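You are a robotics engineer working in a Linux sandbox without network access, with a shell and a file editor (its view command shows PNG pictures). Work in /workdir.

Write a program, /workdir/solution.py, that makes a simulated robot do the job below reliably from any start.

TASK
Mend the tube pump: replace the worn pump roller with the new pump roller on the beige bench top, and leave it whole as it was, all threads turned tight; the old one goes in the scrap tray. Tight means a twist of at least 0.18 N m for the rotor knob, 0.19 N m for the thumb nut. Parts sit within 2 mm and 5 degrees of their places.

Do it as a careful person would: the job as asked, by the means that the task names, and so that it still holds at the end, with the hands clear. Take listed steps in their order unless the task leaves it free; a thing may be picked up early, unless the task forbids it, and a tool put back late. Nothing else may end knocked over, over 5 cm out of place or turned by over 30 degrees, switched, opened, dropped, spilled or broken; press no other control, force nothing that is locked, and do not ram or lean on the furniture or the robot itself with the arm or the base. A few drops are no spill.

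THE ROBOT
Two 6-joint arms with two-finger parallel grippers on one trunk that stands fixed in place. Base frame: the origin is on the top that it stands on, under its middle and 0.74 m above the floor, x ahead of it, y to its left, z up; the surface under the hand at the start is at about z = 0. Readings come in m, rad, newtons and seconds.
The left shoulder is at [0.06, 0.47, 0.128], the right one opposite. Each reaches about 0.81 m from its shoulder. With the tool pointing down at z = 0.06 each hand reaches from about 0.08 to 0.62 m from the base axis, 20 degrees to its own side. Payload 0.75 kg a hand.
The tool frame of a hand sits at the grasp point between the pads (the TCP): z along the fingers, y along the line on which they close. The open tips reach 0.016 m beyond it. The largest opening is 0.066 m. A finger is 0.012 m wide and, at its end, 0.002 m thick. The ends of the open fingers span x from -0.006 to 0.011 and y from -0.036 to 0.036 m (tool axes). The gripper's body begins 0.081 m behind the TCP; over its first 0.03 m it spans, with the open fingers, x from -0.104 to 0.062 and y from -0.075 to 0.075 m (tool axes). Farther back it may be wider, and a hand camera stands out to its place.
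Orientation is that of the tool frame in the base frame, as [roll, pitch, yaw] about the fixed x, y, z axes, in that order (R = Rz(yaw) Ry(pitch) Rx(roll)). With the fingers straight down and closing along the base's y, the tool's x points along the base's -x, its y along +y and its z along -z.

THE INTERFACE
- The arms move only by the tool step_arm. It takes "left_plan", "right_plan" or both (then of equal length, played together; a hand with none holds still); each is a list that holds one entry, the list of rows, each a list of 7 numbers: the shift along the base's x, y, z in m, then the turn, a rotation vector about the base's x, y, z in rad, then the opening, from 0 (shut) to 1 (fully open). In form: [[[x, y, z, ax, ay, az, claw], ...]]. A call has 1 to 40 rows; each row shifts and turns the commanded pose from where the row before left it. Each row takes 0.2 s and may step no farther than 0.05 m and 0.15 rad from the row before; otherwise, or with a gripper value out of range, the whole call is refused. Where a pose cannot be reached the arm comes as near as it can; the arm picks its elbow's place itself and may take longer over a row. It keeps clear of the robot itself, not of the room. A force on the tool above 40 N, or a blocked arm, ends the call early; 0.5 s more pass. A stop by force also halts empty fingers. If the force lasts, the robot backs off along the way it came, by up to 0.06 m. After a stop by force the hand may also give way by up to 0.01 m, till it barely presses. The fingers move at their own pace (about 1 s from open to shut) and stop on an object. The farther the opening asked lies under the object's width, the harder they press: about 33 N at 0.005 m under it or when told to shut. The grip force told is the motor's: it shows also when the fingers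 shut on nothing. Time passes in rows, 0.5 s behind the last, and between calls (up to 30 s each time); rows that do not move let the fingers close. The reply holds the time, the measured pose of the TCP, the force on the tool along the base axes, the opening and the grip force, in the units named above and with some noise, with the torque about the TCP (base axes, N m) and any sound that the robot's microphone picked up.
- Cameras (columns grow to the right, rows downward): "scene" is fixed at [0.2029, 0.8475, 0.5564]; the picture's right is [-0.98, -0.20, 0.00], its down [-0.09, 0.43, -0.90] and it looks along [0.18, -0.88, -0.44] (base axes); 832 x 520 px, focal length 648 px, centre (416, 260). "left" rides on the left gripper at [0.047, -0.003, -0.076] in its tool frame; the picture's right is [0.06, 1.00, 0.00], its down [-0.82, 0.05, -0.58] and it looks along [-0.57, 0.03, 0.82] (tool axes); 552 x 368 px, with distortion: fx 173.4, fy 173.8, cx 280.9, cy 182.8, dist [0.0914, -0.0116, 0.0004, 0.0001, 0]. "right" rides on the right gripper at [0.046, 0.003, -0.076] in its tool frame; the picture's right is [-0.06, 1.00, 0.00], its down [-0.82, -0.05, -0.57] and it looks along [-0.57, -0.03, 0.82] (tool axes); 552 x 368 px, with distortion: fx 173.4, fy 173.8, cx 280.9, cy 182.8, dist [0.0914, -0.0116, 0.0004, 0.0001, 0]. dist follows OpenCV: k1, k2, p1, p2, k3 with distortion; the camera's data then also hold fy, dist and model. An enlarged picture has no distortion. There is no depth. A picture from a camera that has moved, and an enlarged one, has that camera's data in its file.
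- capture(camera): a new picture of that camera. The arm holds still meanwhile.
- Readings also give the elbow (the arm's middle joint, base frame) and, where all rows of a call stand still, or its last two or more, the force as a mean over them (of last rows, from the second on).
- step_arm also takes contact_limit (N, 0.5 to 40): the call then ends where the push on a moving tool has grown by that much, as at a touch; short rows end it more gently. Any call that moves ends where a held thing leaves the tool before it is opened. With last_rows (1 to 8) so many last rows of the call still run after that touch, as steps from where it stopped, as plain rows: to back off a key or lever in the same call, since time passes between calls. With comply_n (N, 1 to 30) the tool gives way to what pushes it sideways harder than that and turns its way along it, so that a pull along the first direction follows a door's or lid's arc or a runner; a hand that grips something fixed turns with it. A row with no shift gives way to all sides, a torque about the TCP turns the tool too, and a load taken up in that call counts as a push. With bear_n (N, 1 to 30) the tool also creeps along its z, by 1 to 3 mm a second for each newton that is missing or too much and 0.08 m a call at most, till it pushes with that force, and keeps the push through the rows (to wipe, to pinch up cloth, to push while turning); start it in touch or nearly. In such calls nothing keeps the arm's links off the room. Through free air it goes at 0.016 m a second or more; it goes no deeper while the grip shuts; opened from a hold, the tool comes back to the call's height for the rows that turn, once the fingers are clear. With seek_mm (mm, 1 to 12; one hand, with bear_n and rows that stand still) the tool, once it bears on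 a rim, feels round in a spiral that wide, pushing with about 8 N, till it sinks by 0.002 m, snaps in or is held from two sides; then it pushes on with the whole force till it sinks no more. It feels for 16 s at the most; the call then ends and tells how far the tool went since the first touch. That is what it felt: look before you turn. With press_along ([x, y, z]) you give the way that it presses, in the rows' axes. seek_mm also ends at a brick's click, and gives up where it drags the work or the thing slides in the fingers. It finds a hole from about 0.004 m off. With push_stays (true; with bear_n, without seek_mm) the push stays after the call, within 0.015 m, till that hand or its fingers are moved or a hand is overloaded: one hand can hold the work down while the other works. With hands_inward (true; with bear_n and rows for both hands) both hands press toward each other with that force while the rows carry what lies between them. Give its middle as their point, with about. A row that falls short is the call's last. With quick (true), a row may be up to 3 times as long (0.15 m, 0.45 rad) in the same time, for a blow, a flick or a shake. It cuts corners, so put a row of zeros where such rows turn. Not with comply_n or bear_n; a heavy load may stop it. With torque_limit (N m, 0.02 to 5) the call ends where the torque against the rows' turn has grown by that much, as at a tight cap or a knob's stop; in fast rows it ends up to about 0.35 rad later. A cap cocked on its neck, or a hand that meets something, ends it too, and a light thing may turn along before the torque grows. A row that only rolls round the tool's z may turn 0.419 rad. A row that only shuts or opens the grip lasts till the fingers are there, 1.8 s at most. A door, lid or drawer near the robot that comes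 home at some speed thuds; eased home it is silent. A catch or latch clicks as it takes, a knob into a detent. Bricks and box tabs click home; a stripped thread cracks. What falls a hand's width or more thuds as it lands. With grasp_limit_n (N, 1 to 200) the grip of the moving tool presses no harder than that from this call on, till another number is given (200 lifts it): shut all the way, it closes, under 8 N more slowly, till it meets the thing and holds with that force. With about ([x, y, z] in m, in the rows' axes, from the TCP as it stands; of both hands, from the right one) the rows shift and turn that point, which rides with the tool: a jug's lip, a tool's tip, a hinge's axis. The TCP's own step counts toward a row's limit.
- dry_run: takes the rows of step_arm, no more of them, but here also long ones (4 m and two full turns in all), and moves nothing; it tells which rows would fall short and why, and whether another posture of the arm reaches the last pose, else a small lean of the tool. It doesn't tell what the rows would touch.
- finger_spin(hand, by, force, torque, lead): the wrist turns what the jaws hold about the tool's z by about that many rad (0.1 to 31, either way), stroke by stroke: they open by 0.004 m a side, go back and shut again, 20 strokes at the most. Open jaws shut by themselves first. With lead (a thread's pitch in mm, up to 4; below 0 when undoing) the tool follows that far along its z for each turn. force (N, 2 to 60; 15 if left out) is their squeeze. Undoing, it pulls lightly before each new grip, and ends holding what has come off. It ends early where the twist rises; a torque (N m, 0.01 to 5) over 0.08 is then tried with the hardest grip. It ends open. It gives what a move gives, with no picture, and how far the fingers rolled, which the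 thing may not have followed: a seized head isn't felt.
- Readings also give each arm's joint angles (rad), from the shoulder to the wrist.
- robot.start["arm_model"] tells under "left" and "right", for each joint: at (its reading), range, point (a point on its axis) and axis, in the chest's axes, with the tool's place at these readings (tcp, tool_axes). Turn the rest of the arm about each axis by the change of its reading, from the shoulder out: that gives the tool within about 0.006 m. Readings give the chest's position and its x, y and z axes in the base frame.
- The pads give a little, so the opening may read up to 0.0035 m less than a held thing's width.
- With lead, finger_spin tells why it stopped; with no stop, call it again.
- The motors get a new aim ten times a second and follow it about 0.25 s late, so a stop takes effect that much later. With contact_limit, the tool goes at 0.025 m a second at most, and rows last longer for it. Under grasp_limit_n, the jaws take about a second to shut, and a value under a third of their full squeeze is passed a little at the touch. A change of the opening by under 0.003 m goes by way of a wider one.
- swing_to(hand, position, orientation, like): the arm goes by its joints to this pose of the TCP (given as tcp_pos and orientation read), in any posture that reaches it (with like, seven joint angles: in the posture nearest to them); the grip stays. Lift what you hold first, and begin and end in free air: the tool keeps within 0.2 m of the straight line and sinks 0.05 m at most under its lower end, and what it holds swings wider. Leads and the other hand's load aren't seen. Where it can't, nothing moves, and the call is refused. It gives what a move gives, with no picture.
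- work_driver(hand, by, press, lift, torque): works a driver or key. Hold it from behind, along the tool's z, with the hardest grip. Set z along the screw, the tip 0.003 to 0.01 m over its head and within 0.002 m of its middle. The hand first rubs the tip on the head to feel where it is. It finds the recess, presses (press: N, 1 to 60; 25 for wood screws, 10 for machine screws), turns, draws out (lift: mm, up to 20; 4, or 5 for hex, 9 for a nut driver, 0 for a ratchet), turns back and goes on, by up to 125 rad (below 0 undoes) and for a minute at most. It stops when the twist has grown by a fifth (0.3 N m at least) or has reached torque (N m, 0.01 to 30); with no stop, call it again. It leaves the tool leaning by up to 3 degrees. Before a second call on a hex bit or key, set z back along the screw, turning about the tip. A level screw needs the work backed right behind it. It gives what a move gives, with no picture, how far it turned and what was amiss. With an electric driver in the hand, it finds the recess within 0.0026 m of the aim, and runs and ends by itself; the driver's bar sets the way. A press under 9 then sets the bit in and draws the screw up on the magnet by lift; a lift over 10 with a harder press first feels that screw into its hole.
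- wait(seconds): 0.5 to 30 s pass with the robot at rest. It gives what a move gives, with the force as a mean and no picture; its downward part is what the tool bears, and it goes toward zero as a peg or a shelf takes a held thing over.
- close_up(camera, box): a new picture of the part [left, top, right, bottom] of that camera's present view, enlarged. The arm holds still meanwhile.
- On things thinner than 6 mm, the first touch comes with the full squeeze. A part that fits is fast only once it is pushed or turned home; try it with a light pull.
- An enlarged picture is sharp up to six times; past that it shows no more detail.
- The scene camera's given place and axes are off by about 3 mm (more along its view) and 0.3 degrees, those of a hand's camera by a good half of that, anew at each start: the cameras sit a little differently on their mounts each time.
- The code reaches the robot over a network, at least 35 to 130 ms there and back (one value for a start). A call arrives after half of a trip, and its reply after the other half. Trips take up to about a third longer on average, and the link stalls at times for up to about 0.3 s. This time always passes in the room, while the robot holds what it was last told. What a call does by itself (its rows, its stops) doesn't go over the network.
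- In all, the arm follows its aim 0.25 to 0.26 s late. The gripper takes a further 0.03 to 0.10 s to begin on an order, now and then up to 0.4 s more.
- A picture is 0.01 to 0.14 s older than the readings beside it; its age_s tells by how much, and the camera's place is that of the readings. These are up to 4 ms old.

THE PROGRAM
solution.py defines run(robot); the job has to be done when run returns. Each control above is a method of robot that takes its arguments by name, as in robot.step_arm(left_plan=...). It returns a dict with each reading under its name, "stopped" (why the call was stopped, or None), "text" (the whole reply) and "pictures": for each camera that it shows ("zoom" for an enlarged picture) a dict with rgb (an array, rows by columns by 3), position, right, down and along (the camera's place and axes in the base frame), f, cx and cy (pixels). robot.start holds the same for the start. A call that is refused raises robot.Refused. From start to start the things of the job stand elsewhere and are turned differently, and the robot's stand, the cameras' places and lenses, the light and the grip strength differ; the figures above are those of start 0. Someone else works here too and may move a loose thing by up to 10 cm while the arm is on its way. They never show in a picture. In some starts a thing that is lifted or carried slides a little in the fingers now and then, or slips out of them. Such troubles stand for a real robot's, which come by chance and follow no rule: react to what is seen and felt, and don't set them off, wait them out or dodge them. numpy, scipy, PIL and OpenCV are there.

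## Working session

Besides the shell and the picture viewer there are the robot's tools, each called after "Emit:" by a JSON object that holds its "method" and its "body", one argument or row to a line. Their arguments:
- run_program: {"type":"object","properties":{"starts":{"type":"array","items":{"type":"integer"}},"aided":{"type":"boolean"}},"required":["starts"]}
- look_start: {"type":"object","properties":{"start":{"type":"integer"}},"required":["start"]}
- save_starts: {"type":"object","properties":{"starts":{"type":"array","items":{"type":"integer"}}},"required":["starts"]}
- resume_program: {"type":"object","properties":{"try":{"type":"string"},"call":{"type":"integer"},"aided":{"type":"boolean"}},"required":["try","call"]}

Start 0 reads:
t: 0.0
left_tcp_pos: [0.2663, 0.1116, 0.2904]
left_orientation: [3.128, -0.007, 3.137]
left_ft_force: [0.3, -0.1, -0.6]
left_torque: [-0.01, 0.01, 0.02]
left_finger_gap: 0.066
left_grasp_force: 0.0
left_joint angles: [1.049, 0.239, 0.0, 1.045, 0.0, 1.873, 1.044]
left_elbow: [0.1242, 0.3573, 0.4066]
right_tcp_pos: [0.2744, -0.089, 0.2901]
right_orientation: [-3.129, -0.007, -3.138]
right_ft_force: [-0.6, -0.3, 0.0]
right_torque: [0.02, 0.02, -0.01]
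right_finger_gap: 0.066
right_grasp_force: 0.0
right_joint angles: [1.058, 0.342, 0.0, 0.89, 0.002, 1.923, 1.054]
right_elbow: [0.1367, -0.3337, 0.392]
chest position: [-0.0, -0.0, 0.128]
chest axes: [[1.0, -0.0002, 0.0], [0.0002, 1.0, 0.0], [0.0, 0.0, 1.0]]
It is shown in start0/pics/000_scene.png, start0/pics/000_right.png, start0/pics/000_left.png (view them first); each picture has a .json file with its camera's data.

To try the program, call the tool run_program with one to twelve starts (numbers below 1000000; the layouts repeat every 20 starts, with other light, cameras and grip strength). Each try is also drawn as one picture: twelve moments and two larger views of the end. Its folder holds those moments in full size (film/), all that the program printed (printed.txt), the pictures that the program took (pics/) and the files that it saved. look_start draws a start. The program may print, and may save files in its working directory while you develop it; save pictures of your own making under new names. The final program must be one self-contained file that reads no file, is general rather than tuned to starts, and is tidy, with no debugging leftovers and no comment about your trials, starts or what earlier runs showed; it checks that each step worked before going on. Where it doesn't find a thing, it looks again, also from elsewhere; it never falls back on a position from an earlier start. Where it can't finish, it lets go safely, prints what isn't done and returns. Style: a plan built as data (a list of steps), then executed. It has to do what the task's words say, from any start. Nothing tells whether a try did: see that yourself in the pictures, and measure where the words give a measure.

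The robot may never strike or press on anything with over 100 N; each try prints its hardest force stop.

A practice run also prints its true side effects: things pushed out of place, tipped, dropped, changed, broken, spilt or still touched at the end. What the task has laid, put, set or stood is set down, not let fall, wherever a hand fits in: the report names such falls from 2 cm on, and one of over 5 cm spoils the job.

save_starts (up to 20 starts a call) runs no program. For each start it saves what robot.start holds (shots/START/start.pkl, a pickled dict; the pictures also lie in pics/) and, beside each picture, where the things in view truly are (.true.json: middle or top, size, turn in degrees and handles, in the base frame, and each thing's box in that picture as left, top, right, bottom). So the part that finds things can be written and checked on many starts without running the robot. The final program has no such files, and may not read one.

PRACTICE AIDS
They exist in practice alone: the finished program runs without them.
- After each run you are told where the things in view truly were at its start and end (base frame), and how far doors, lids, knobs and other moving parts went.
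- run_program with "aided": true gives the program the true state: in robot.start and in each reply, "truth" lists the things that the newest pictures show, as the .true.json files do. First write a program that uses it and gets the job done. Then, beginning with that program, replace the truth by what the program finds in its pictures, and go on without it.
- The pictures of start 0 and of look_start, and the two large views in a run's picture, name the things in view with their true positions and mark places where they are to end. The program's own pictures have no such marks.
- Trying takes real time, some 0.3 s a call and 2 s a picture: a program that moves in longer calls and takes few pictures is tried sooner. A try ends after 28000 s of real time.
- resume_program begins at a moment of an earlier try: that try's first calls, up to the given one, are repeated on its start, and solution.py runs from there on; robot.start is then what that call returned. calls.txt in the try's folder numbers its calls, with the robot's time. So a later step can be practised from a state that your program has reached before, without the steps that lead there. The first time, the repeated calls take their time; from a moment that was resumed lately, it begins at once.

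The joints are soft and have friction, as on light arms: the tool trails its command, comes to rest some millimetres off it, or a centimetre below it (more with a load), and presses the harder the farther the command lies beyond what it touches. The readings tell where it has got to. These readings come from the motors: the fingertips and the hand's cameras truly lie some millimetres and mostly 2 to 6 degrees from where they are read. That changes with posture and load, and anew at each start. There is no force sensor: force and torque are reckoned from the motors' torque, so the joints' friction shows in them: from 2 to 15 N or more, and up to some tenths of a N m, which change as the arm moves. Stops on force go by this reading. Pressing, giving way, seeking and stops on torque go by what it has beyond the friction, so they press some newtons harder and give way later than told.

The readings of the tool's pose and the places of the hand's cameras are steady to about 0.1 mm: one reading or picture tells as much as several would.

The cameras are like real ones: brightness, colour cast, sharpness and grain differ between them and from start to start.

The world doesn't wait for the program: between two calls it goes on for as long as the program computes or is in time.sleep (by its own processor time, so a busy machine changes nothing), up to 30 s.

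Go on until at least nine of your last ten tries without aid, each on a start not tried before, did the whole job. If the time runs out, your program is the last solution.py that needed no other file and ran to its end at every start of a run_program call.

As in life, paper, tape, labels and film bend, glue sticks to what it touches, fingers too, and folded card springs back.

```bash
cd /workdir; ls -laR . | head -50; cat start0/pics/*.json; nproc; free -g; python3 -c "import cv2, scipy, numpy; print(cv2.__version__, scipy.__version__, numpy.__version__)"; pip list 2>/dev/null
```

```text
.:
total 16
drwxr-xr-x  4 agent agent 4096 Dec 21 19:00 .
drwxr-xr-x 22 root  root  4096 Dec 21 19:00 ..
drwxr-xr-x  2 agent agent 4096 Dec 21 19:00 pics
drwxr-xr-x  3 agent agent 4096 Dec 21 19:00 start0

./pics:
total 8
drwxr-xr-x 2 agent agent 4096 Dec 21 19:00 .
drwxr-xr-x 4 agent agent 4096 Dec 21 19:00 ..

./start0:
total 12
drwxr-xr-x 3 agent agent 4096 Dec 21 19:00 .
drwxr-xr-x 4 agent agent 4096 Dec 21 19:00 ..
drwxr-xr-x 2 agent agent 4096 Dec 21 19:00 pics

./start0/pics:
total 1120
drwxr-xr-x 2 agent agent   4096 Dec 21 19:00 .
drwxr-xr-x 3 agent agent   4096 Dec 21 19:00 ..
-rw-r--r-- 1 agent agent    273 Jan  1  1970 000_left.json
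-rw-r--r-- 1 agent agent 255233 Jan  1  1970 000_left.png
-rw-r--r-- 1 agent agent    277 Jan  1  1970 000_right.json
-rw-r--r-- 1 agent agent 253820 Jan  1  1970 000_right.png
-rw-r--r-- 1 agent agent    197 Jan  1  1970 000_scene.json
-rw-r--r-- 1 agent agent 612904 Jan  1  1970 000_scene.png
{"position": [0.2206, 0.107, 0.3663], "right": [-0.0552, 0.9984, 0.0139], "down": [0.8201, 0.0374, 0.571], "along": [0.5695, 0.043, -0.8209], "f": 173.4, "cx": 280.9, "cy": 182.8, "fy": 173.8, "dist": [0.0914, -0.0116, 0.0004, 0.0001, 0], "model": "radial", "age_s": 0.024}{"position": [0.2283, -0.0851, 0.3658], "right": [0.0563, 0.9983, -0.0131], "down": [0.8207, -0.0388, 0.57], "along": [0.5686, -0.0428, -0.8215], "f": 173.4, "cx": 280.9, "cy": 182.8, "fy": 173.8, "dist": [0.0914, -0.0116, 0.0004, 0.0001, 0], "model": "radial", "age_s": 0.032}{"position": [0.2029, 0.8475, 0.5564], "right": [-0.9796, -0.2009, 0.0], "down": [-0.089, 0.4341, -0.8965], "along": [0.1801, -0.8782, -0.4431], "f": 647.7, "cx": 416.0, "cy": 260.0, "age_s": 0.04}2
               total        used        free      shared  buff/cache   available
Mem:               3           0           3           0           0           3
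Swap:              0           0           0
4.12.0 1.16.1 2.3.5
```

View /workdir/start0/pics/000_scene.png

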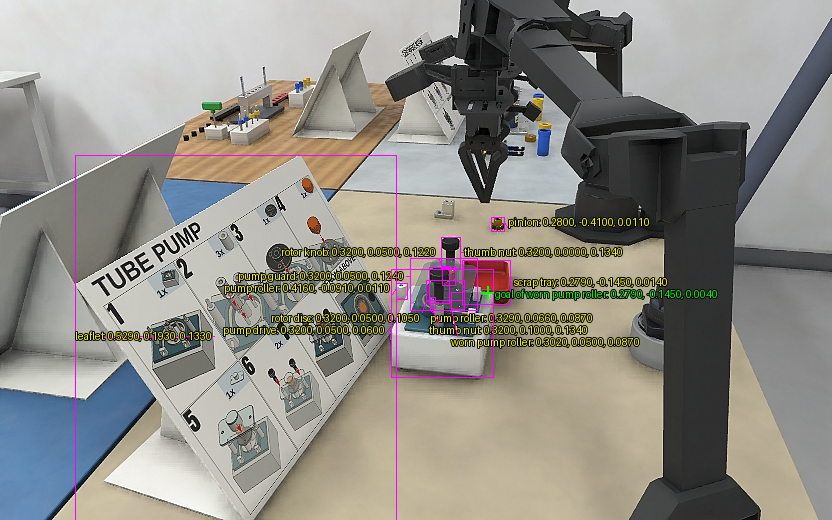

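View /workdir/start0/pics/000_right.png

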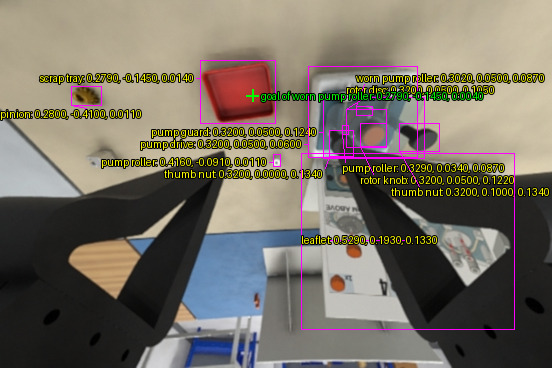

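View /workdir/start0/pics/000_left.png

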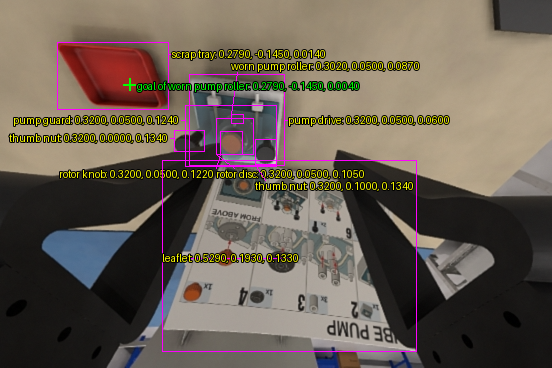

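Emit:
{"method": "save_starts", "body": {
  "starts": [0,1,2,3,4,5,6,7,8,9,10,11,12,13,14,15,16,17,18,19]
}}

```text
shots/0: start.pkl, pics/000_scene.true.json, pics/000_right.true.json, pics/000_left.true.json
shots/1: start.pkl, pics/000_scene.true.json, pics/000_right.true.json, pics/000_left.true.json
shots/2: start.pkl, pics/000_scene.true.json, pics/000_right.true.json, pics/000_left.true.json
shots/3: start.pkl, pics/000_scene.true.json, pics/000_right.true.json, pics/000_left.true.json
shots/4: start.pkl, pics/000_scene.true.json, pics/000_right.true.json, pics/000_left.true.json
shots/5: start.pkl, pics/000_scene.true.json, pics/000_right.true.json, pics/000_left.true.json
shots/6: start.pkl, pics/000_scene.true.json, pics/000_right.true.json, pics/000_left.true.json
shots/7: start.pkl, pics/000_scene.true.json, pics/000_right.true.json, pics/000_left.true.json
shots/8: start.pkl, pics/000_scene.true.json, pics/000_right.true.json, pics/000_left.true.json
shots/9: start.pkl, pics/000_scene.true.json, pics/000_right.true.json, pics/000_left.true.json
shots/10: start.pkl, pics/000_scene.true.json, pics/000_right.true.json, pics/000_left.true.json
shots/11: start.pkl, pics/000_scene.true.json, pics/000_right.true.json, pics/000_left.true.json
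shots/12: start.pkl, pics/000_scene.true.json, pics/000_right.true.json, pics/000_left.true.json
shots/13: start.pkl, pics/000_scene.true.json, pics/000_right.true.json, pics/000_left.true.json
shots/14: start.pkl, pics/000_scene.true.json, pics/000_right.true.json, pics/000_left.true.json
shots/15: start.pkl, pics/000_scene.true.json, pics/000_right.true.json, pics/000_left.true.json
shots/16: start.pkl, pics/000_scene.true.json, pics/000_right.true.json, pics/000_left.true.json
shots/17: start.pkl, pics/000_scene.true.json, pics/000_right.true.json, pics/000_left.true.json
shots/18: start.pkl, pics/000_scene.true.json, pics/000_right.true.json, pics/000_left.true.json
shots/19: start.pkl, pics/000_scene.true.json, pics/000_right.true.json, pics/000_left.true.json
```

```bash
cd /workdir; ls -R shots/0; cat shots/0/pics/000_scene.true.json; echo; python3 -c "
import pickle
s=pickle.load(open('shots/0/start.pkl','rb'))
for k,v in s.items():
    if k=='pictures':
        for c,p in v.items(): print(c,{a:(b if a!='rgb' else b.shape) for a,b in p.items()})
    else: print(k,':',v)
"
```

```text
shots/0:
pics
start.pkl

shots/0/pics:
000_left.json
000_left.png
000_left.true.json
000_right.json
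000_right.png
000_right.true.json
000_scene.json
000_scene.png
000_scene.true.json
{"time_s": 0.0, "things": [{"name": "pump roller", "centre": [0.416, -0.091, 0.011], "size": [0.018, 0.018, 0.022], "yaw": 25.0, "tilt": 0, "foot_top_z": [0.0, 0.022], "box": [396, 283, 407, 299]}, {"name": "pump roller", "centre": [0.329, 0.034, 0.087], "size": [0.018, 0.018, 0.022], "yaw": -90.0, "tilt": 0, "foot_top_z": [0.076, 0.098]}, {"name": "pump roller", "centre": [0.329, 0.066, 0.087], "size": [0.018, 0.018, 0.022], "yaw": -90.0, "tilt": 0, "foot_top_z": [0.076, 0.098], "box": [430, 297, 435, 308]}, {"name": "rotor disc", "centre": [0.32, 0.05, 0.105], "size": [0.054, 0.054, 0.013], "yaw": -90.0, "tilt": 0, "foot_top_z": [0.099, 0.112], "box": [426, 280, 464, 300]}, {"name": "pump guard", "centre": [0.32, 0.05, 0.124], "size": [0.124, 0.08, 0.034], "yaw": -90.0, "tilt": 0, "foot_top_z": [0.107, 0.141], "box": [410, 258, 477, 310]}, {"name": "rotor knob", "centre": [0.32, 0.05, 0.122], "size": [0.028, 0.028, 0.02], "yaw": -90.0, "tilt": 0, "foot_top_z": [0.112, 0.132], "box": [442, 266, 455, 285]}, {"name": "thumb nut", "centre": [0.32, 0.1, 0.134], "size": [0.026, 0.026, 0.044], "yaw": -90.0, "tilt": 0, "foot_top_z": [0.112, 0.156], "box": [429, 267, 449, 303]}, {"name": "thumb nut", "centre": [0.32, 0.0, 0.134], "size": [0.026, 0.026, 0.044], "yaw": -90.0, "tilt": 0, "foot_top_z": [0.112, 0.156], "box": [441, 237, 460, 268]}, {"name": "worn pump roller", "centre": [0.302, 0.05, 0.087], "size": [0.018, 0.018, 0.022], "yaw": -90.0, "tilt": 0, "foot_top_z": [0.076, 0.098], "box": [451, 292, 464, 309]}, {"name": "pump scrap", "top": [0.279, -0.145, 0.004], "size": [0.104, 0.074], "yaw": -84.0}, {"name": "pump drive", "centre": [0.32, 0.05, 0.06], "size": [0.14, 0.13, 0.119], "yaw":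 -90.0, "tilt": 0, "foot_top_z": [0.0, 0.119], "box": [391, 269, 493, 377]}, {"name": "scrap tray", "centre": [0.279, -0.145, 0.014], "size": [0.11, 0.08, 0.028], "yaw": -84.0, "tilt": 0, "foot_top_z": [0.0, 0.028], "box": [462, 260, 510, 304]}, {"name": "leaflet", "centre": [0.529, 0.193, 0.133], "size": [0.42, 0.193, 0.265], "yaw": -99.0, "tilt": 0, "foot_top_z": [0.0, 0.265], "box": [75, 155, 396, 520]}, {"name": "pinion", "centre": [0.28, -0.41, 0.011], "size": [0.028, 0.028, 0.022], "yaw": -88.0, "tilt": 0, "foot_top_z": [0.0, 0.022], "box": [491, 217, 504, 231]}]}
stopped : None
text : t: 0.0
left_tcp_pos: [0.2663, 0.1116, 0.2904]
left_orientation: [3.128, -0.007, 3.137]
left_ft_force: [0.3, -0.1, -0.6]
left_torque: [-0.01, 0.01, 0.02]
left_finger_gap: 0.066
left_grasp_force: 0.0
left_joint angles: [1.049, 0.239, 0.0, 1.045, 0.0, 1.873, 1.044]
left_elbow: [0.1242, 0.3573, 0.4066]
right_tcp_pos: [0.2744, -0.089, 0.2901]
right_orientation: [-3.129, -0.007, -3.138]
right_ft_force: [-0.6, -0.3, 0.0]
right_torque: [0.02, 0.02, -0.01]
right_finger_gap: 0.066
right_grasp_force: 0.0
right_joint angles: [1.058, 0.342, 0.0, 0.89, 0.002, 1.923, 1.054]
right_elbow: [0.1367, -0.3337, 0.392]
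chest position: [-0.0, -0.0, 0.128]
chest axes: [[1.0, -0.0002, 0.0], [0.0002, 1.0, 0.0], [0.0, 0.0, 1.0]]
t : 0.0
left_tcp_pos : [0.2663, 0.1116, 0.2904]
left_orientation : [3.128, -0.007, 3.137]
left_ft_force : [0.3, -0.1, -0.6]
left_torque : [-0.01, 0.01, 0.02]
left_finger_gap : 0.066
left_grasp_force : 0.0
left_joint angles : [1.049, 0.239, 0.0, 1.045, 0.0, 1.873, 1.044]
left_elbow : [0.1242, 0.3573, 0.4066]
right_tcp_pos : [0.2744, -0.089, 0.2901]
right_orientation : [-3.129, -0.007, -3.138]
right_ft_force : [-0.6, -0.3, 0.0]
right_torque : [0.02, 0.02, -0.01]
right_finger_gap : 0.066
right_grasp_force : 0.0
right_joint angles : [1.058, 0.342, 0.0, 0.89, 0.002, 1.923, 1.054]
right_elbow : [0.1367, -0.3337, 0.392]
chest position : [-0.0, -0.0, 0.128]
chest axes : [[1.0, -0.0002, 0.0], [0.0002, 1.0, 0.0], [0.0, 0.0, 1.0]]
scene {'position': array([0.2029, 0.8475, 0.5564]), 'right': array([-0.9796, -0.2009,  0.    ]), 'down': array([-0.089 ,  0.4341, -0.8965]), 'along': array([ 0.1801, -0.8782, -0.4431]), 'f': 647.7, 'cx': 416.0, 'cy': 260.0, 'age_s': 0.04, 'rgb': (520, 832, 3)}
right {'position': array([ 0.2283, -0.0851,  0.3658]), 'right': array([ 0.0563,  0.9983, -0.0131]), 'down': array([ 0.8207, -0.0388,  0.57  ]), 'along': array([ 0.5686, -0.0428, -0.8215]), 'f': 173.4, 'cx': 280.9, 'cy': 182.8, 'fy': 173.8, 'dist': array([ 0.0914, -0.0116,  0.0004,  0.0001,  0.    ]), 'model': 'radial', 'age_s': 0.032, 'rgb': (368, 552, 3)}
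left {'position': array([0.2206, 0.107 , 0.3663]), 'right': array([-0.0552,  0.9984,  0.0139]), 'down': array([0.8201, 0.0374, 0.571 ]), 'along': array([ 0.5695,  0.043 , -0.8209]), 'f': 173.4, 'cx': 280.9, 'cy': 182.8, 'fy': 173.8, 'dist': array([ 0.0914, -0.0116,  0.0004,  0.0001,  0.    ]), 'model': 'radial', 'age_s': 0.024, 'rgb': (368, 552, 3)}
arm_model : {'left': {'at': [1.04912, 0.23841, 0.0, 1.04632, -0.0007, 1.87221, 1.04388], 'range': [[-3.05433, 3.05433], [-1.81514, 1.22173], [0.0, 0.0], [0.03491, 3.10669], [-3.05433, 3.05433], [-1.8326, 2.19911], [-3.05433, 3.05433]], 'point': [[0.06, 0.47, -0.048], [0.06, 0.47, 0.0], [0.06, 0.47, 0.0], [0.1241, 0.3584, 0.2775], [0.2197, 0.1921, 0.3339], [0.2675, 0.1089, 0.3622], [0.2668, 0.1103, 0.2574]], 'axis': [[0.0, 0.0, -1.0], [0.867, 0.4983, 0.0], [0.0, 0.0, 0.0], [0.867, 0.4983, 0.0], [-0.478, 0.8318, -0.2823], [0.8669, 0.4984, 0.0006], [0.0071, -0.0136, 0.9999]], 'slides': [False, False, False, False, False, False, False], 'tcp': [0.2662, 0.1116, 0.1625], 'tool_axes': [[-1.0, 0.0042, 0.0064], [0.0043, 0.9999, 0.0136], [-0.0063, 0.0136, -0.9999]]}, 'right': {'at': [1.05802, 0.34296, 0.0, 0.89012, 0.00122, 1.92335, 1.05366], 'range': [[-3.05433, 3.05433], [-1.81514, 1.22173], [0.0, 0.0], [0.03491, 3.10669], [-3.05433, 3.05433], [-1.8326, 2.19911], [-3.05433, 3.05433]], 'point': [[0.06, -0.47, -0.048], [0.06, -0.47, 0.0], [0.06, -0.47, 0.0], [0.137, -0.3332, 0.2625], [0.2296, -0.1688, 0.3288], [0.2759, -0.0866, 0.3619], [0.275, -0.0879, 0.2572]], 'axis': [[0.0, 0.0, 1.0], [-0.8714, 0.4906, 0.0], [0.0, 0.0, 0.0], [-0.8714, 0.4906, 0.0], [0.4629, 0.8222, 0.3313], [-0.8716, 0.4903, 0.0012], [-0.0083, -0.0124, -0.9999]], 'slides': [False, False, False, False, False, False, False], 'tcp': [0.2743, -0.0891, 0.1622], 'tool_axes':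 [[-1.0, -0.0039, 0.0076], [-0.0039, 0.9999, -0.0123], [-0.0076, -0.0124, -0.9999]]}}
```

```bash
cd /workdir; mkdir -p tmp; python3 -c "
from PIL import Image
for g in range(3):
    ims=[Image.open(f'shots/{i}/pics/000_scene.png') for i in range(g*8,min(20,g*8+8))]
    W=Image.new('RGB',(832*2,520*4))
    for k,im in enumerate(ims): W.paste(im,((k%2)*832,(k//2)*520))
    W.save(f'tmp/scenes{g}.png')
"
```

```text
(no output)
```

View /workdir/tmp/scenes0.png

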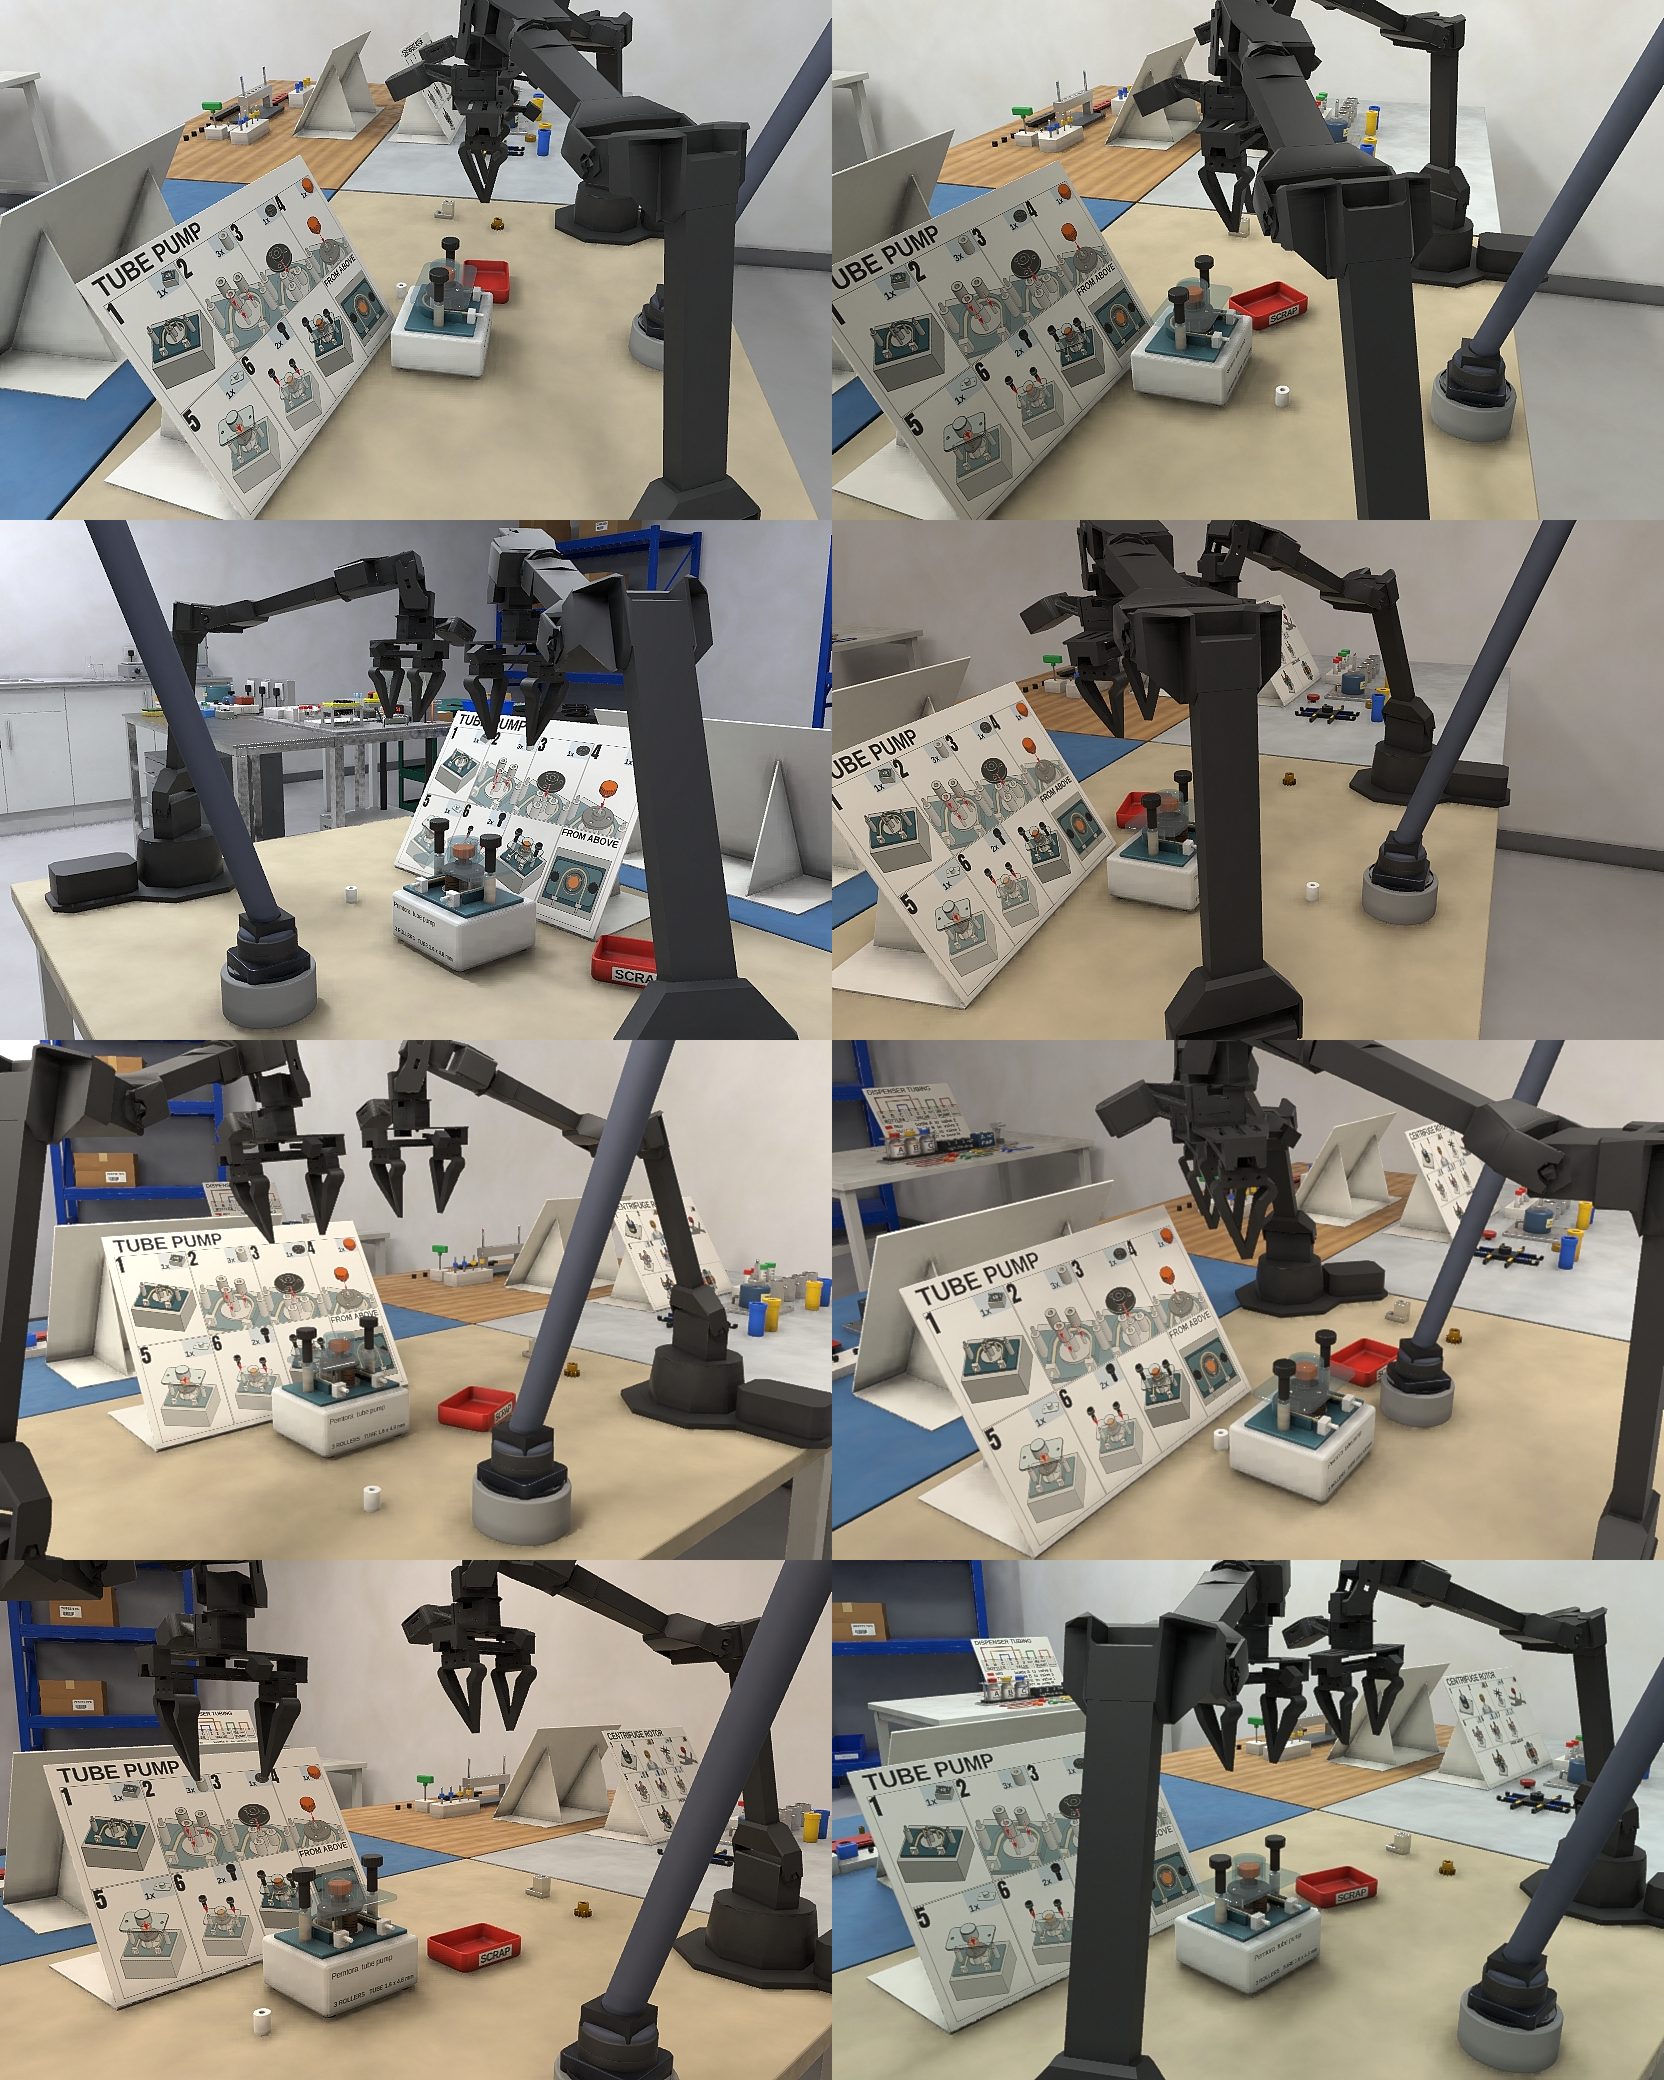

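```bash
cd /workdir; python3 -c "
import json,pickle
for i in range(20):
    th={}
    for c in ['scene','left','right']:
        for t in json.load(open(f'shots/{i}/pics/000_{c}.true.json'))['things']:
            p=t.get('centre',t.get('top'))
            th[(t['name'],tuple(p))]=t
    s=pickle.load(open(f'shots/{i}/start.pkl','rb'))
    print(i, 'scene',s['pictures']['scene']['position'],'L',s['left_tcp_pos'],'R',s['right_tcp_pos'],s['chest position'])
    print('   ','; '.join(f\"{n} {p} y{t['yaw']}\" for (n,p),t in sorted(th.items()) if n not in ('pump guard','rotor disc','rotor knob','pump scrap','thumb nut') and not (n=='pump roller' and p[2]>0.05)))
"
```

```text
0 scene [0.2029 0.8475 0.5564] L [0.2663, 0.1116, 0.2904] R [0.2744, -0.089, 0.2901] [-0.0, -0.0, 0.128]
    leaflet (0.529, 0.193, 0.133) y-99.0; pinion (0.28, -0.41, 0.011) y-88.0; pump drive (0.32, 0.05, 0.06) y-90.0; pump roller (0.416, -0.091, 0.011) y25.0; scrap tray (0.279, -0.145, 0.014) y-84.0; worn pump roller (0.302, 0.05, 0.087) y-90.0
1 scene [0.0792 0.7797 0.5624] L [0.2757, 0.0848, 0.2901] R [0.3023, -0.1822, 0.3249] [-0.0, -0.0001, 0.128]
    leaflet (0.568, 0.123, 0.133) y-95.0; pinion (0.33, -0.46, 0.011) y-88.0; pump drive (0.37, 0.0, 0.06) y-90.0; pump roller (0.237, 0.035, 0.011) y-130.0; scrap tray (0.314, -0.197, 0.014) y-128.0; worn pump roller (0.351, 0.0, 0.087) y-90.0
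2 scene [-0.297  -0.6681  0.3798] L [0.3064, 0.1749, 0.2909] R [0.2779, -0.0781, 0.2901] [0.0002, 0.0, 0.1278]
    leaflet (0.492, 0.118, 0.133) y-86.0; pump drive (0.27, 0.0, 0.06) y-90.0; pump roller (0.235, 0.22, 0.011) y25.0; scrap tray (0.383, -0.194, 0.014) y-59.0; worn pump roller (0.251, 0.0, 0.087) y-90.0
3 scene [-0.1007  0.8816  0.5002] L [0.3013, 0.1849, 0.2906] R [0.2792, -0.0743, 0.2897] [-0.0001, 0.0, 0.1278]
    leaflet (0.527, 0.187, 0.133) y-83.0; pinion (0.28, -0.41, 0.011) y-88.0; pump drive (0.32, 0.05, 0.06) y-90.0; pump roller (0.116, 0.02, 0.011) y171.0; scrap tray (0.47, -0.157, 0.014) y-75.0; worn pump roller (0.302, 0.05, 0.087) y-90.0
4 scene [-0.4419  0.5251  0.3614] L [0.2706, 0.0986, 0.2897] R [0.2706, -0.1005, 0.3125] [0.0001, 0.0002, 0.1281]
    leaflet (0.517, 0.004, 0.133) y-90.0; pump drive (0.32, 0.0, 0.06) y-90.0; pump roller (0.123, 0.098, 0.011) y138.0; scrap tray (0.243, -0.187, 0.014) y-71.0; worn pump roller (0.301, 0.0, 0.087) y-90.0
5 scene [0.4139 0.8182 0.5024] L [0.295, 0.1959, 0.3283] R [0.2841, -0.052, 0.2897] [0.0001, 0.0002, 0.1281]
    leaflet (0.43, -0.011, 0.133) y-133.0; leaflet (0.577, -0.294, 0.133) y45.0; pump drive (0.191, 0.092, 0.06) y-135.0; pump roller (0.285, 0.039, 0.011) y176.0; scrap tray (0.026, -0.132, 0.014) y-143.0; worn pump roller (0.178, 0.105, 0.087) y-135.0
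6 scene [-0.2677  0.4853  0.3482] L [0.3115, 0.1672, 0.2904] R [0.2586, -0.1281, 0.324] [-0.0, 0.0001, 0.1279]
    leaflet (0.6, 0.02, 0.133) y-85.0; pump drive (0.37, 0.0, 0.06) y-90.0; pump roller (0.336, 0.129, 0.011) y-48.0; scrap tray (0.328, -0.194, 0.014) y-95.0; worn pump roller (0.351, 0.0, 0.087) y-90.0
7 scene [-0.2387  0.6669  0.4421] L [0.2704, 0.1005, 0.2904] R [0.2692, -0.1029, 0.2902] [-0.0, 0.0001, 0.128]
    leaflet (0.552, 0.183, 0.133) y-86.0; pinion (0.28, -0.41, 0.011) y-88.0; pump drive (0.32, 0.05, 0.06) y-90.0; pump roller (0.328, -0.094, 0.011) y26.0; scrap tray (0.364, -0.204, 0.014) y-108.0; worn pump roller (0.301, 0.05, 0.087) y-90.0
8 scene [-0.1063  1.1207  0.3935] L [0.2625, 0.1214, 0.3179] R [0.2713, -0.0982, 0.2899] [0.0, -0.0, 0.1283]
    leaflet (0.477, 0.07, 0.133) y-93.0; pump drive (0.27, 0.0, 0.06) y-90.0; pump roller (0.279, 0.242, 0.011) y77.0; scrap tray (0.355, -0.248, 0.014) y-87.0; worn pump roller (0.251, 0.0, 0.087) y-90.0
9 scene [-0.3908 -0.5149  0.4746] L [0.2804, 0.2161, 0.3211] R [0.279, -0.0759, 0.2897] [0.0001, -0.0, 0.1278]
    leaflet (0.549, 0.153, 0.133) y-93.0; pinion (0.28, -0.41, 0.011) y-88.0; pump drive (0.32, 0.05, 0.06) y-90.0; pump roller (0.213, 0.203, 0.011) y-107.0; scrap tray (0.462, -0.148, 0.014) y-100.0; worn pump roller (0.302, 0.05, 0.087) y-90.0
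10 scene [-0.3656  0.5821  0.3973] L [0.2634, 0.118, 0.2901] R [0.2767, -0.0829, 0.2899] [-0.0001, -0.0001, 0.128]
    leaflet (0.556, 0.106, 0.133) y-91.0; pump drive (0.37, 0.0, 0.06) y-90.0; pump roller (0.23, 0.203, 0.011) y-136.0; scrap tray (0.336, -0.172, 0.014) y-53.0; worn pump roller (0.351, 0.0, 0.087) y-90.0
11 scene [0.0474 0.7918 0.5241] L [0.3124, 0.1639, 0.2907] R [0.2738, -0.0908, 0.2898] [-0.0002, 0.0001, 0.1281]
    leaflet (0.49, 0.164, 0.133) y-90.0; pinion (0.23, -0.41, 0.011) y-88.0; pump drive (0.27, 0.05, 0.06) y-90.0; pump roller (0.286, 0.18, 0.011) y-93.0; scrap tray (0.251, -0.214, 0.014) y-117.0; worn pump roller (0.252, 0.05, 0.087) y-90.0
12 scene [-0.6244  0.8964  0.5573] L [0.3095, 0.1708, 0.2903] R [0.284, -0.0532, 0.2898] [-0.0, 0.0002, 0.1281]
    leaflet (0.495, 0.19, 0.133) y-85.0; pump drive (0.27, 0.05, 0.06) y-90.0; pump roller (0.156, 0.159, 0.011) y-167.0; scrap tray (0.19, -0.139, 0.014) y-53.0; worn pump roller (0.252, 0.05, 0.087) y-90.0
13 scene [-0.3293  0.5485  0.4881] L [0.2815, 0.2145, 0.3113] R [0.2866, -0.0403, 0.2895] [0.0, 0.0, 0.128]
    leaflet (0.551, 0.106, 0.133) y-88.0; pump drive (0.32, 0.05, 0.06) y-90.0; pump roller (0.282, 0.227, 0.011) y60.0; scrap tray (0.25, -0.159, 0.014) y-90.0; worn pump roller (0.302, 0.05, 0.087) y-90.0
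14 scene [0.0381 0.835  0.382 ] L [0.3083, 0.1728, 0.2902] R [0.2796, -0.0728, 0.2898] [-0.0, 0.0001, 0.1279]
    leaflet (0.514, 0.181, 0.133) y-94.0; pinion (0.28, -0.41, 0.011) y-88.0; pump drive (0.32, 0.05, 0.06) y-90.0; pump roller (0.317, 0.16, 0.011) y169.0; scrap tray (0.327, -0.215, 0.014) y-94.0; worn pump roller (0.302, 0.05, 0.087) y-90.0
15 scene [-0.2723  0.6014  0.3641] L [0.2758, 0.085, 0.2897] R [0.2674, -0.1087, 0.2904] [-0.0, 0.0001, 0.128]
    leaflet (0.54, 0.026, 0.133) y-88.0; pinion (0.28, -0.41, 0.011) y-88.0; pump drive (0.32, 0.05, 0.06) y-90.0; pump roller (0.209, -0.085, 0.011) y8.0; scrap tray (0.347, -0.194, 0.014) y-114.0; worn pump roller (0.302, 0.05, 0.087) y-90.0
16 scene [0.0965 0.7494 0.4048] L [0.2688, 0.1053, 0.29] R [0.2729, -0.0936, 0.2898] [0.0001, -0.0001, 0.1279]
    leaflet (0.591, 0.082, 0.133) y-91.0; pump drive (0.37, 0.0, 0.06) y-90.0; pump roller (0.427, 0.114, 0.011) y60.0; scrap tray (0.38, -0.155, 0.014) y-108.0; worn pump roller (0.351, 0.0, 0.087) y-90.0
17 scene [0.0731 0.7136 0.4865] L [0.2917, 0.1995, 0.2912] R [0.2821, -0.0631, 0.2894] [-0.0003, 0.0, 0.128]
    leaflet (0.555, 0.081, 0.133) y-87.0; pinion (0.28, -0.41, 0.011) y-88.0; pump drive (0.32, 0.05, 0.06) y-90.0; pump roller (0.322, 0.188, 0.011) y-97.0; scrap tray (0.365, -0.217, 0.014) y-83.0; worn pump roller (0.302, 0.05, 0.087) y-90.0
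18 scene [-0.35   -0.5257  0.3735] L [0.2887, 0.2047, 0.2907] R [0.2833, -0.056, 0.2893] [0.0001, 0.0001, 0.1282]
    leaflet (0.586, 0.063, 0.133) y-93.0; pump drive (0.37, 0.05, 0.06) y-90.0; pump roller (0.272, 0.177, 0.011) y57.0; scrap tray (0.404, -0.157, 0.014) y-109.0; worn pump roller (0.352, 0.05, 0.087) y-90.0
19 scene [-0.5414 -0.7889  0.6567] L [0.3087, 0.1725, 0.2902] R [0.2778, -0.0802, 0.2898] [0.0001, 0.0001, 0.1279]
    leaflet (0.474, 0.104, 0.133) y-90.0; pump drive (0.27, 0.0, 0.06) y-90.0; pump roller (0.23, 0.186, 0.011) y51.0; scrap tray (0.231, -0.175, 0.014) y-84.0; worn pump roller (0.251, 0.0, 0.087) y-90.0
```

```bash
cd /workdir; cat > solution.py <<'EOF'
import numpy as np
from PIL import Image
def run(robot):
    def save(r,n):
        for c,p in r['pictures'].items():
            Image.fromarray(p['rgb']).save(f'{n}_{c}.png')
            print(n,c,{k:(v if k!='rgb' else v.shape) for k,v in p.items()})
    print([m for m in dir(robot) if not m.startswith('_')])
    r=robot.close_up(camera='scene',box=[270,260,420,420]); save(r,'a'); print(r['text'])
    r=robot.close_up(camera='scene',box=[90,180,250,300]); save(r,'b')
    r=robot.close_up(camera='scene',box=[240,180,400,300]); save(r,'c')
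    r=robot.close_up(camera='scene',box=[120,290,300,410]); save(r,'d')
    r=robot.close_up(camera='left',box=[180,60,330,180]); save(r,'e')
    r=robot.close_up(camera='right',box=[280,60,430,180]); save(r,'f')
    print(r.keys())
EOF
```

```text
(no output)
```

Emit:
{"method": "run_program", "body": {
  "starts": [4],
  "aided": true
}}

```text
start 4: the program ran to its end; ended at 3 s after 6 calls; force stops 0; side effects: none; picture: runs/002_start4/film.png
truly, at the start (base frame, m): pump roller middle [0.123, 0.098, 0.011], turned 138.0 degrees; pump roller middle [0.329, 0.016, 0.087], turned -90.0 degrees; rotor disc middle [0.32, 0.0, 0.105], turned -90.0 degrees; pump guard middle [0.32, 0.0, 0.124], turned -90.0 degrees; rotor knob middle [0.32, 0.0, 0.122], turned -90.0 degrees; thumb nut middle [0.32, 0.05, 0.134], turned -90.0 degrees; thumb nut middle [0.32, -0.05, 0.134], turned -90.0 degrees; worn pump roller middle [0.301, 0.0, 0.087], turned -90.0 degrees; pump scrap top [0.243, -0.187, 0.004], turned -71.0 degrees; pump drive middle [0.32, 0.0, 0.06], turned -90.0 degrees; scrap tray middle [0.243, -0.187, 0.014], turned -71.0 degrees; leaflet middle [0.517, 0.004, 0.133], turned -90.0 degrees
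truly, at the end (base frame, m): pump roller middle [0.123, 0.098, 0.011], turned 138.0 degrees; pump roller middle [0.329, -0.016, 0.087], turned -90.0 degrees; pump roller middle [0.329, 0.016, 0.087], turned -90.0 degrees; rotor disc middle [0.32, 0.0, 0.105], turned -90.0 degrees; pump guard middle [0.32, 0.0, 0.124], turned -90.0 degrees; rotor knob middle [0.32, 0.0, 0.122], turned -90.0 degrees; thumb nut middle [0.32, 0.05, 0.134], turned -90.0 degrees; thumb nut middle [0.32, -0.05, 0.134], turned -90.0 degrees; worn pump roller middle [0.301, 0.0, 0.087], turned -90.0 degrees; pump scrap top [0.243, -0.187, 0.004], turned -71.0 degrees; pump drive middle [0.32, 0.0, 0.06], turned -90.0 degrees; scrap tray middle [0.243, -0.187, 0.014], turned -71.0 degrees; leaflet middle [0.517, 0.004, 0.133], turned -90.0 degrees
['Refused', 'start']
a zoom {'position': array([-0.4419,  0.5251,  0.3614]), 'right': array([-0.657 , -0.7539,  0.    ]), 'down': array([-0.1449,  0.1263, -0.9814]), 'along': array([ 0.7398, -0.6448, -0.1922]), 'f': 2321.6, 'cx': 646.8, 'cy': 0.0, 'age_s': 0.085, 'rgb': (520, 832, 3)}
3.25 times; it has an f, cx and cy of its own
b zoom {'position': array([-0.4419,  0.5251,  0.3614]), 'right': array([-0.657 , -0.7539,  0.    ]), 'down': array([-0.1449,  0.1263, -0.9814]), 'along': array([ 0.7398, -0.6448, -0.1922]), 'f': 3095.5, 'cx': 1482.0, 'cy': 346.7, 'age_s': 0.04, 'rgb': (520, 832, 3)}
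c zoom {'position': array([-0.4419,  0.5251,  0.3614]), 'right': array([-0.657 , -0.7539,  0.    ]), 'down': array([-0.1449,  0.1263, -0.9814]), 'along': array([ 0.7398, -0.6448, -0.1922]), 'f': 3095.5, 'cx': 832.0, 'cy': 346.7, 'age_s': 0.038, 'rgb': (520, 832, 3)}
d zoom {'position': array([-0.4419,  0.5251,  0.3614]), 'right': array([-0.657 , -0.7539,  0.    ]), 'down': array([-0.1449,  0.1263, -0.9814]), 'along': array([ 0.7398, -0.6448, -0.1922]), 'f': 3095.5, 'cx': 1308.7, 'cy': -130.0, 'age_s': 0.093, 'rgb': (520, 832, 3)}
e zoom {'position': array([0.2244, 0.0942, 0.3656]), 'right': array([-0.0555,  0.9983,  0.0148]), 'down': array([0.822 , 0.0372, 0.5682]), 'along': array([ 0.5668,  0.0437, -0.8228]), 'f': 561.4, 'cx': 355.9, 'cy': 381.1, 'age_s': 0.037, 'rgb': (372, 552, 3)}
f zoom {'position': array([ 0.2253, -0.0966,  0.3881]), 'right': array([ 0.0564,  0.9983, -0.0145]), 'down': array([ 0.8213, -0.038 ,  0.5693]), 'along': array([ 0.5678, -0.0441, -0.822 ]), 'f': 560.3, 'cx': 49.2, 'cy': 380.8, 'age_s': 0.039, 'rgb': (372, 552, 3)}
dict_keys(['stopped', 'text', '3.23 times; it has an f, cx and cy of its own', 'truth', 'pictures'])
```

```bash
cd /workdir; ls runs/002_start4 runs/002_start4/*/; cat runs/002_start4/calls.txt; python3 -c "
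from PIL import Image
W=Image.new('RGB',(832*2,520*3))
for k,n in enumerate('abcdef'): W.paste(Image.open(f'runs/002_start4/{n}_zoom.png'),((k%2)*832,(k//2)*520))
W.save('tmp/a.png')
"
```

```text
runs/002_start4:
a_zoom.png
b_zoom.png
c_zoom.png
calls.txt
d_zoom.png
e_zoom.png
f_zoom.png
film
film.png
pics
printed.txt
solution.py

runs/002_start4/film/:
00_0s.png
01_0s.png
02_0s.png
03_0s.png
04_0s.png
05_0s.png
06_3s.png
07_3s.png
08_3s.png
09_3s.png
10_3s.png
11_3s.png

runs/002_start4/pics/:
000_left.json
000_left.png
000_right.json
000_right.png
000_scene.json
000_scene.png
001_zoom.json
001_zoom.png
002_zoom.json
002_zoom.png
003_zoom.json
003_zoom.png
004_zoom.json
004_zoom.png
005_zoom.json
005_zoom.png
006_zoom.json
006_zoom.png
1 0.1 s close_up
2 0.6 s close_up
3 1.1 s close_up
4 1.6 s close_up
5 2.1 s close_up
6 2.5 s close_up
```

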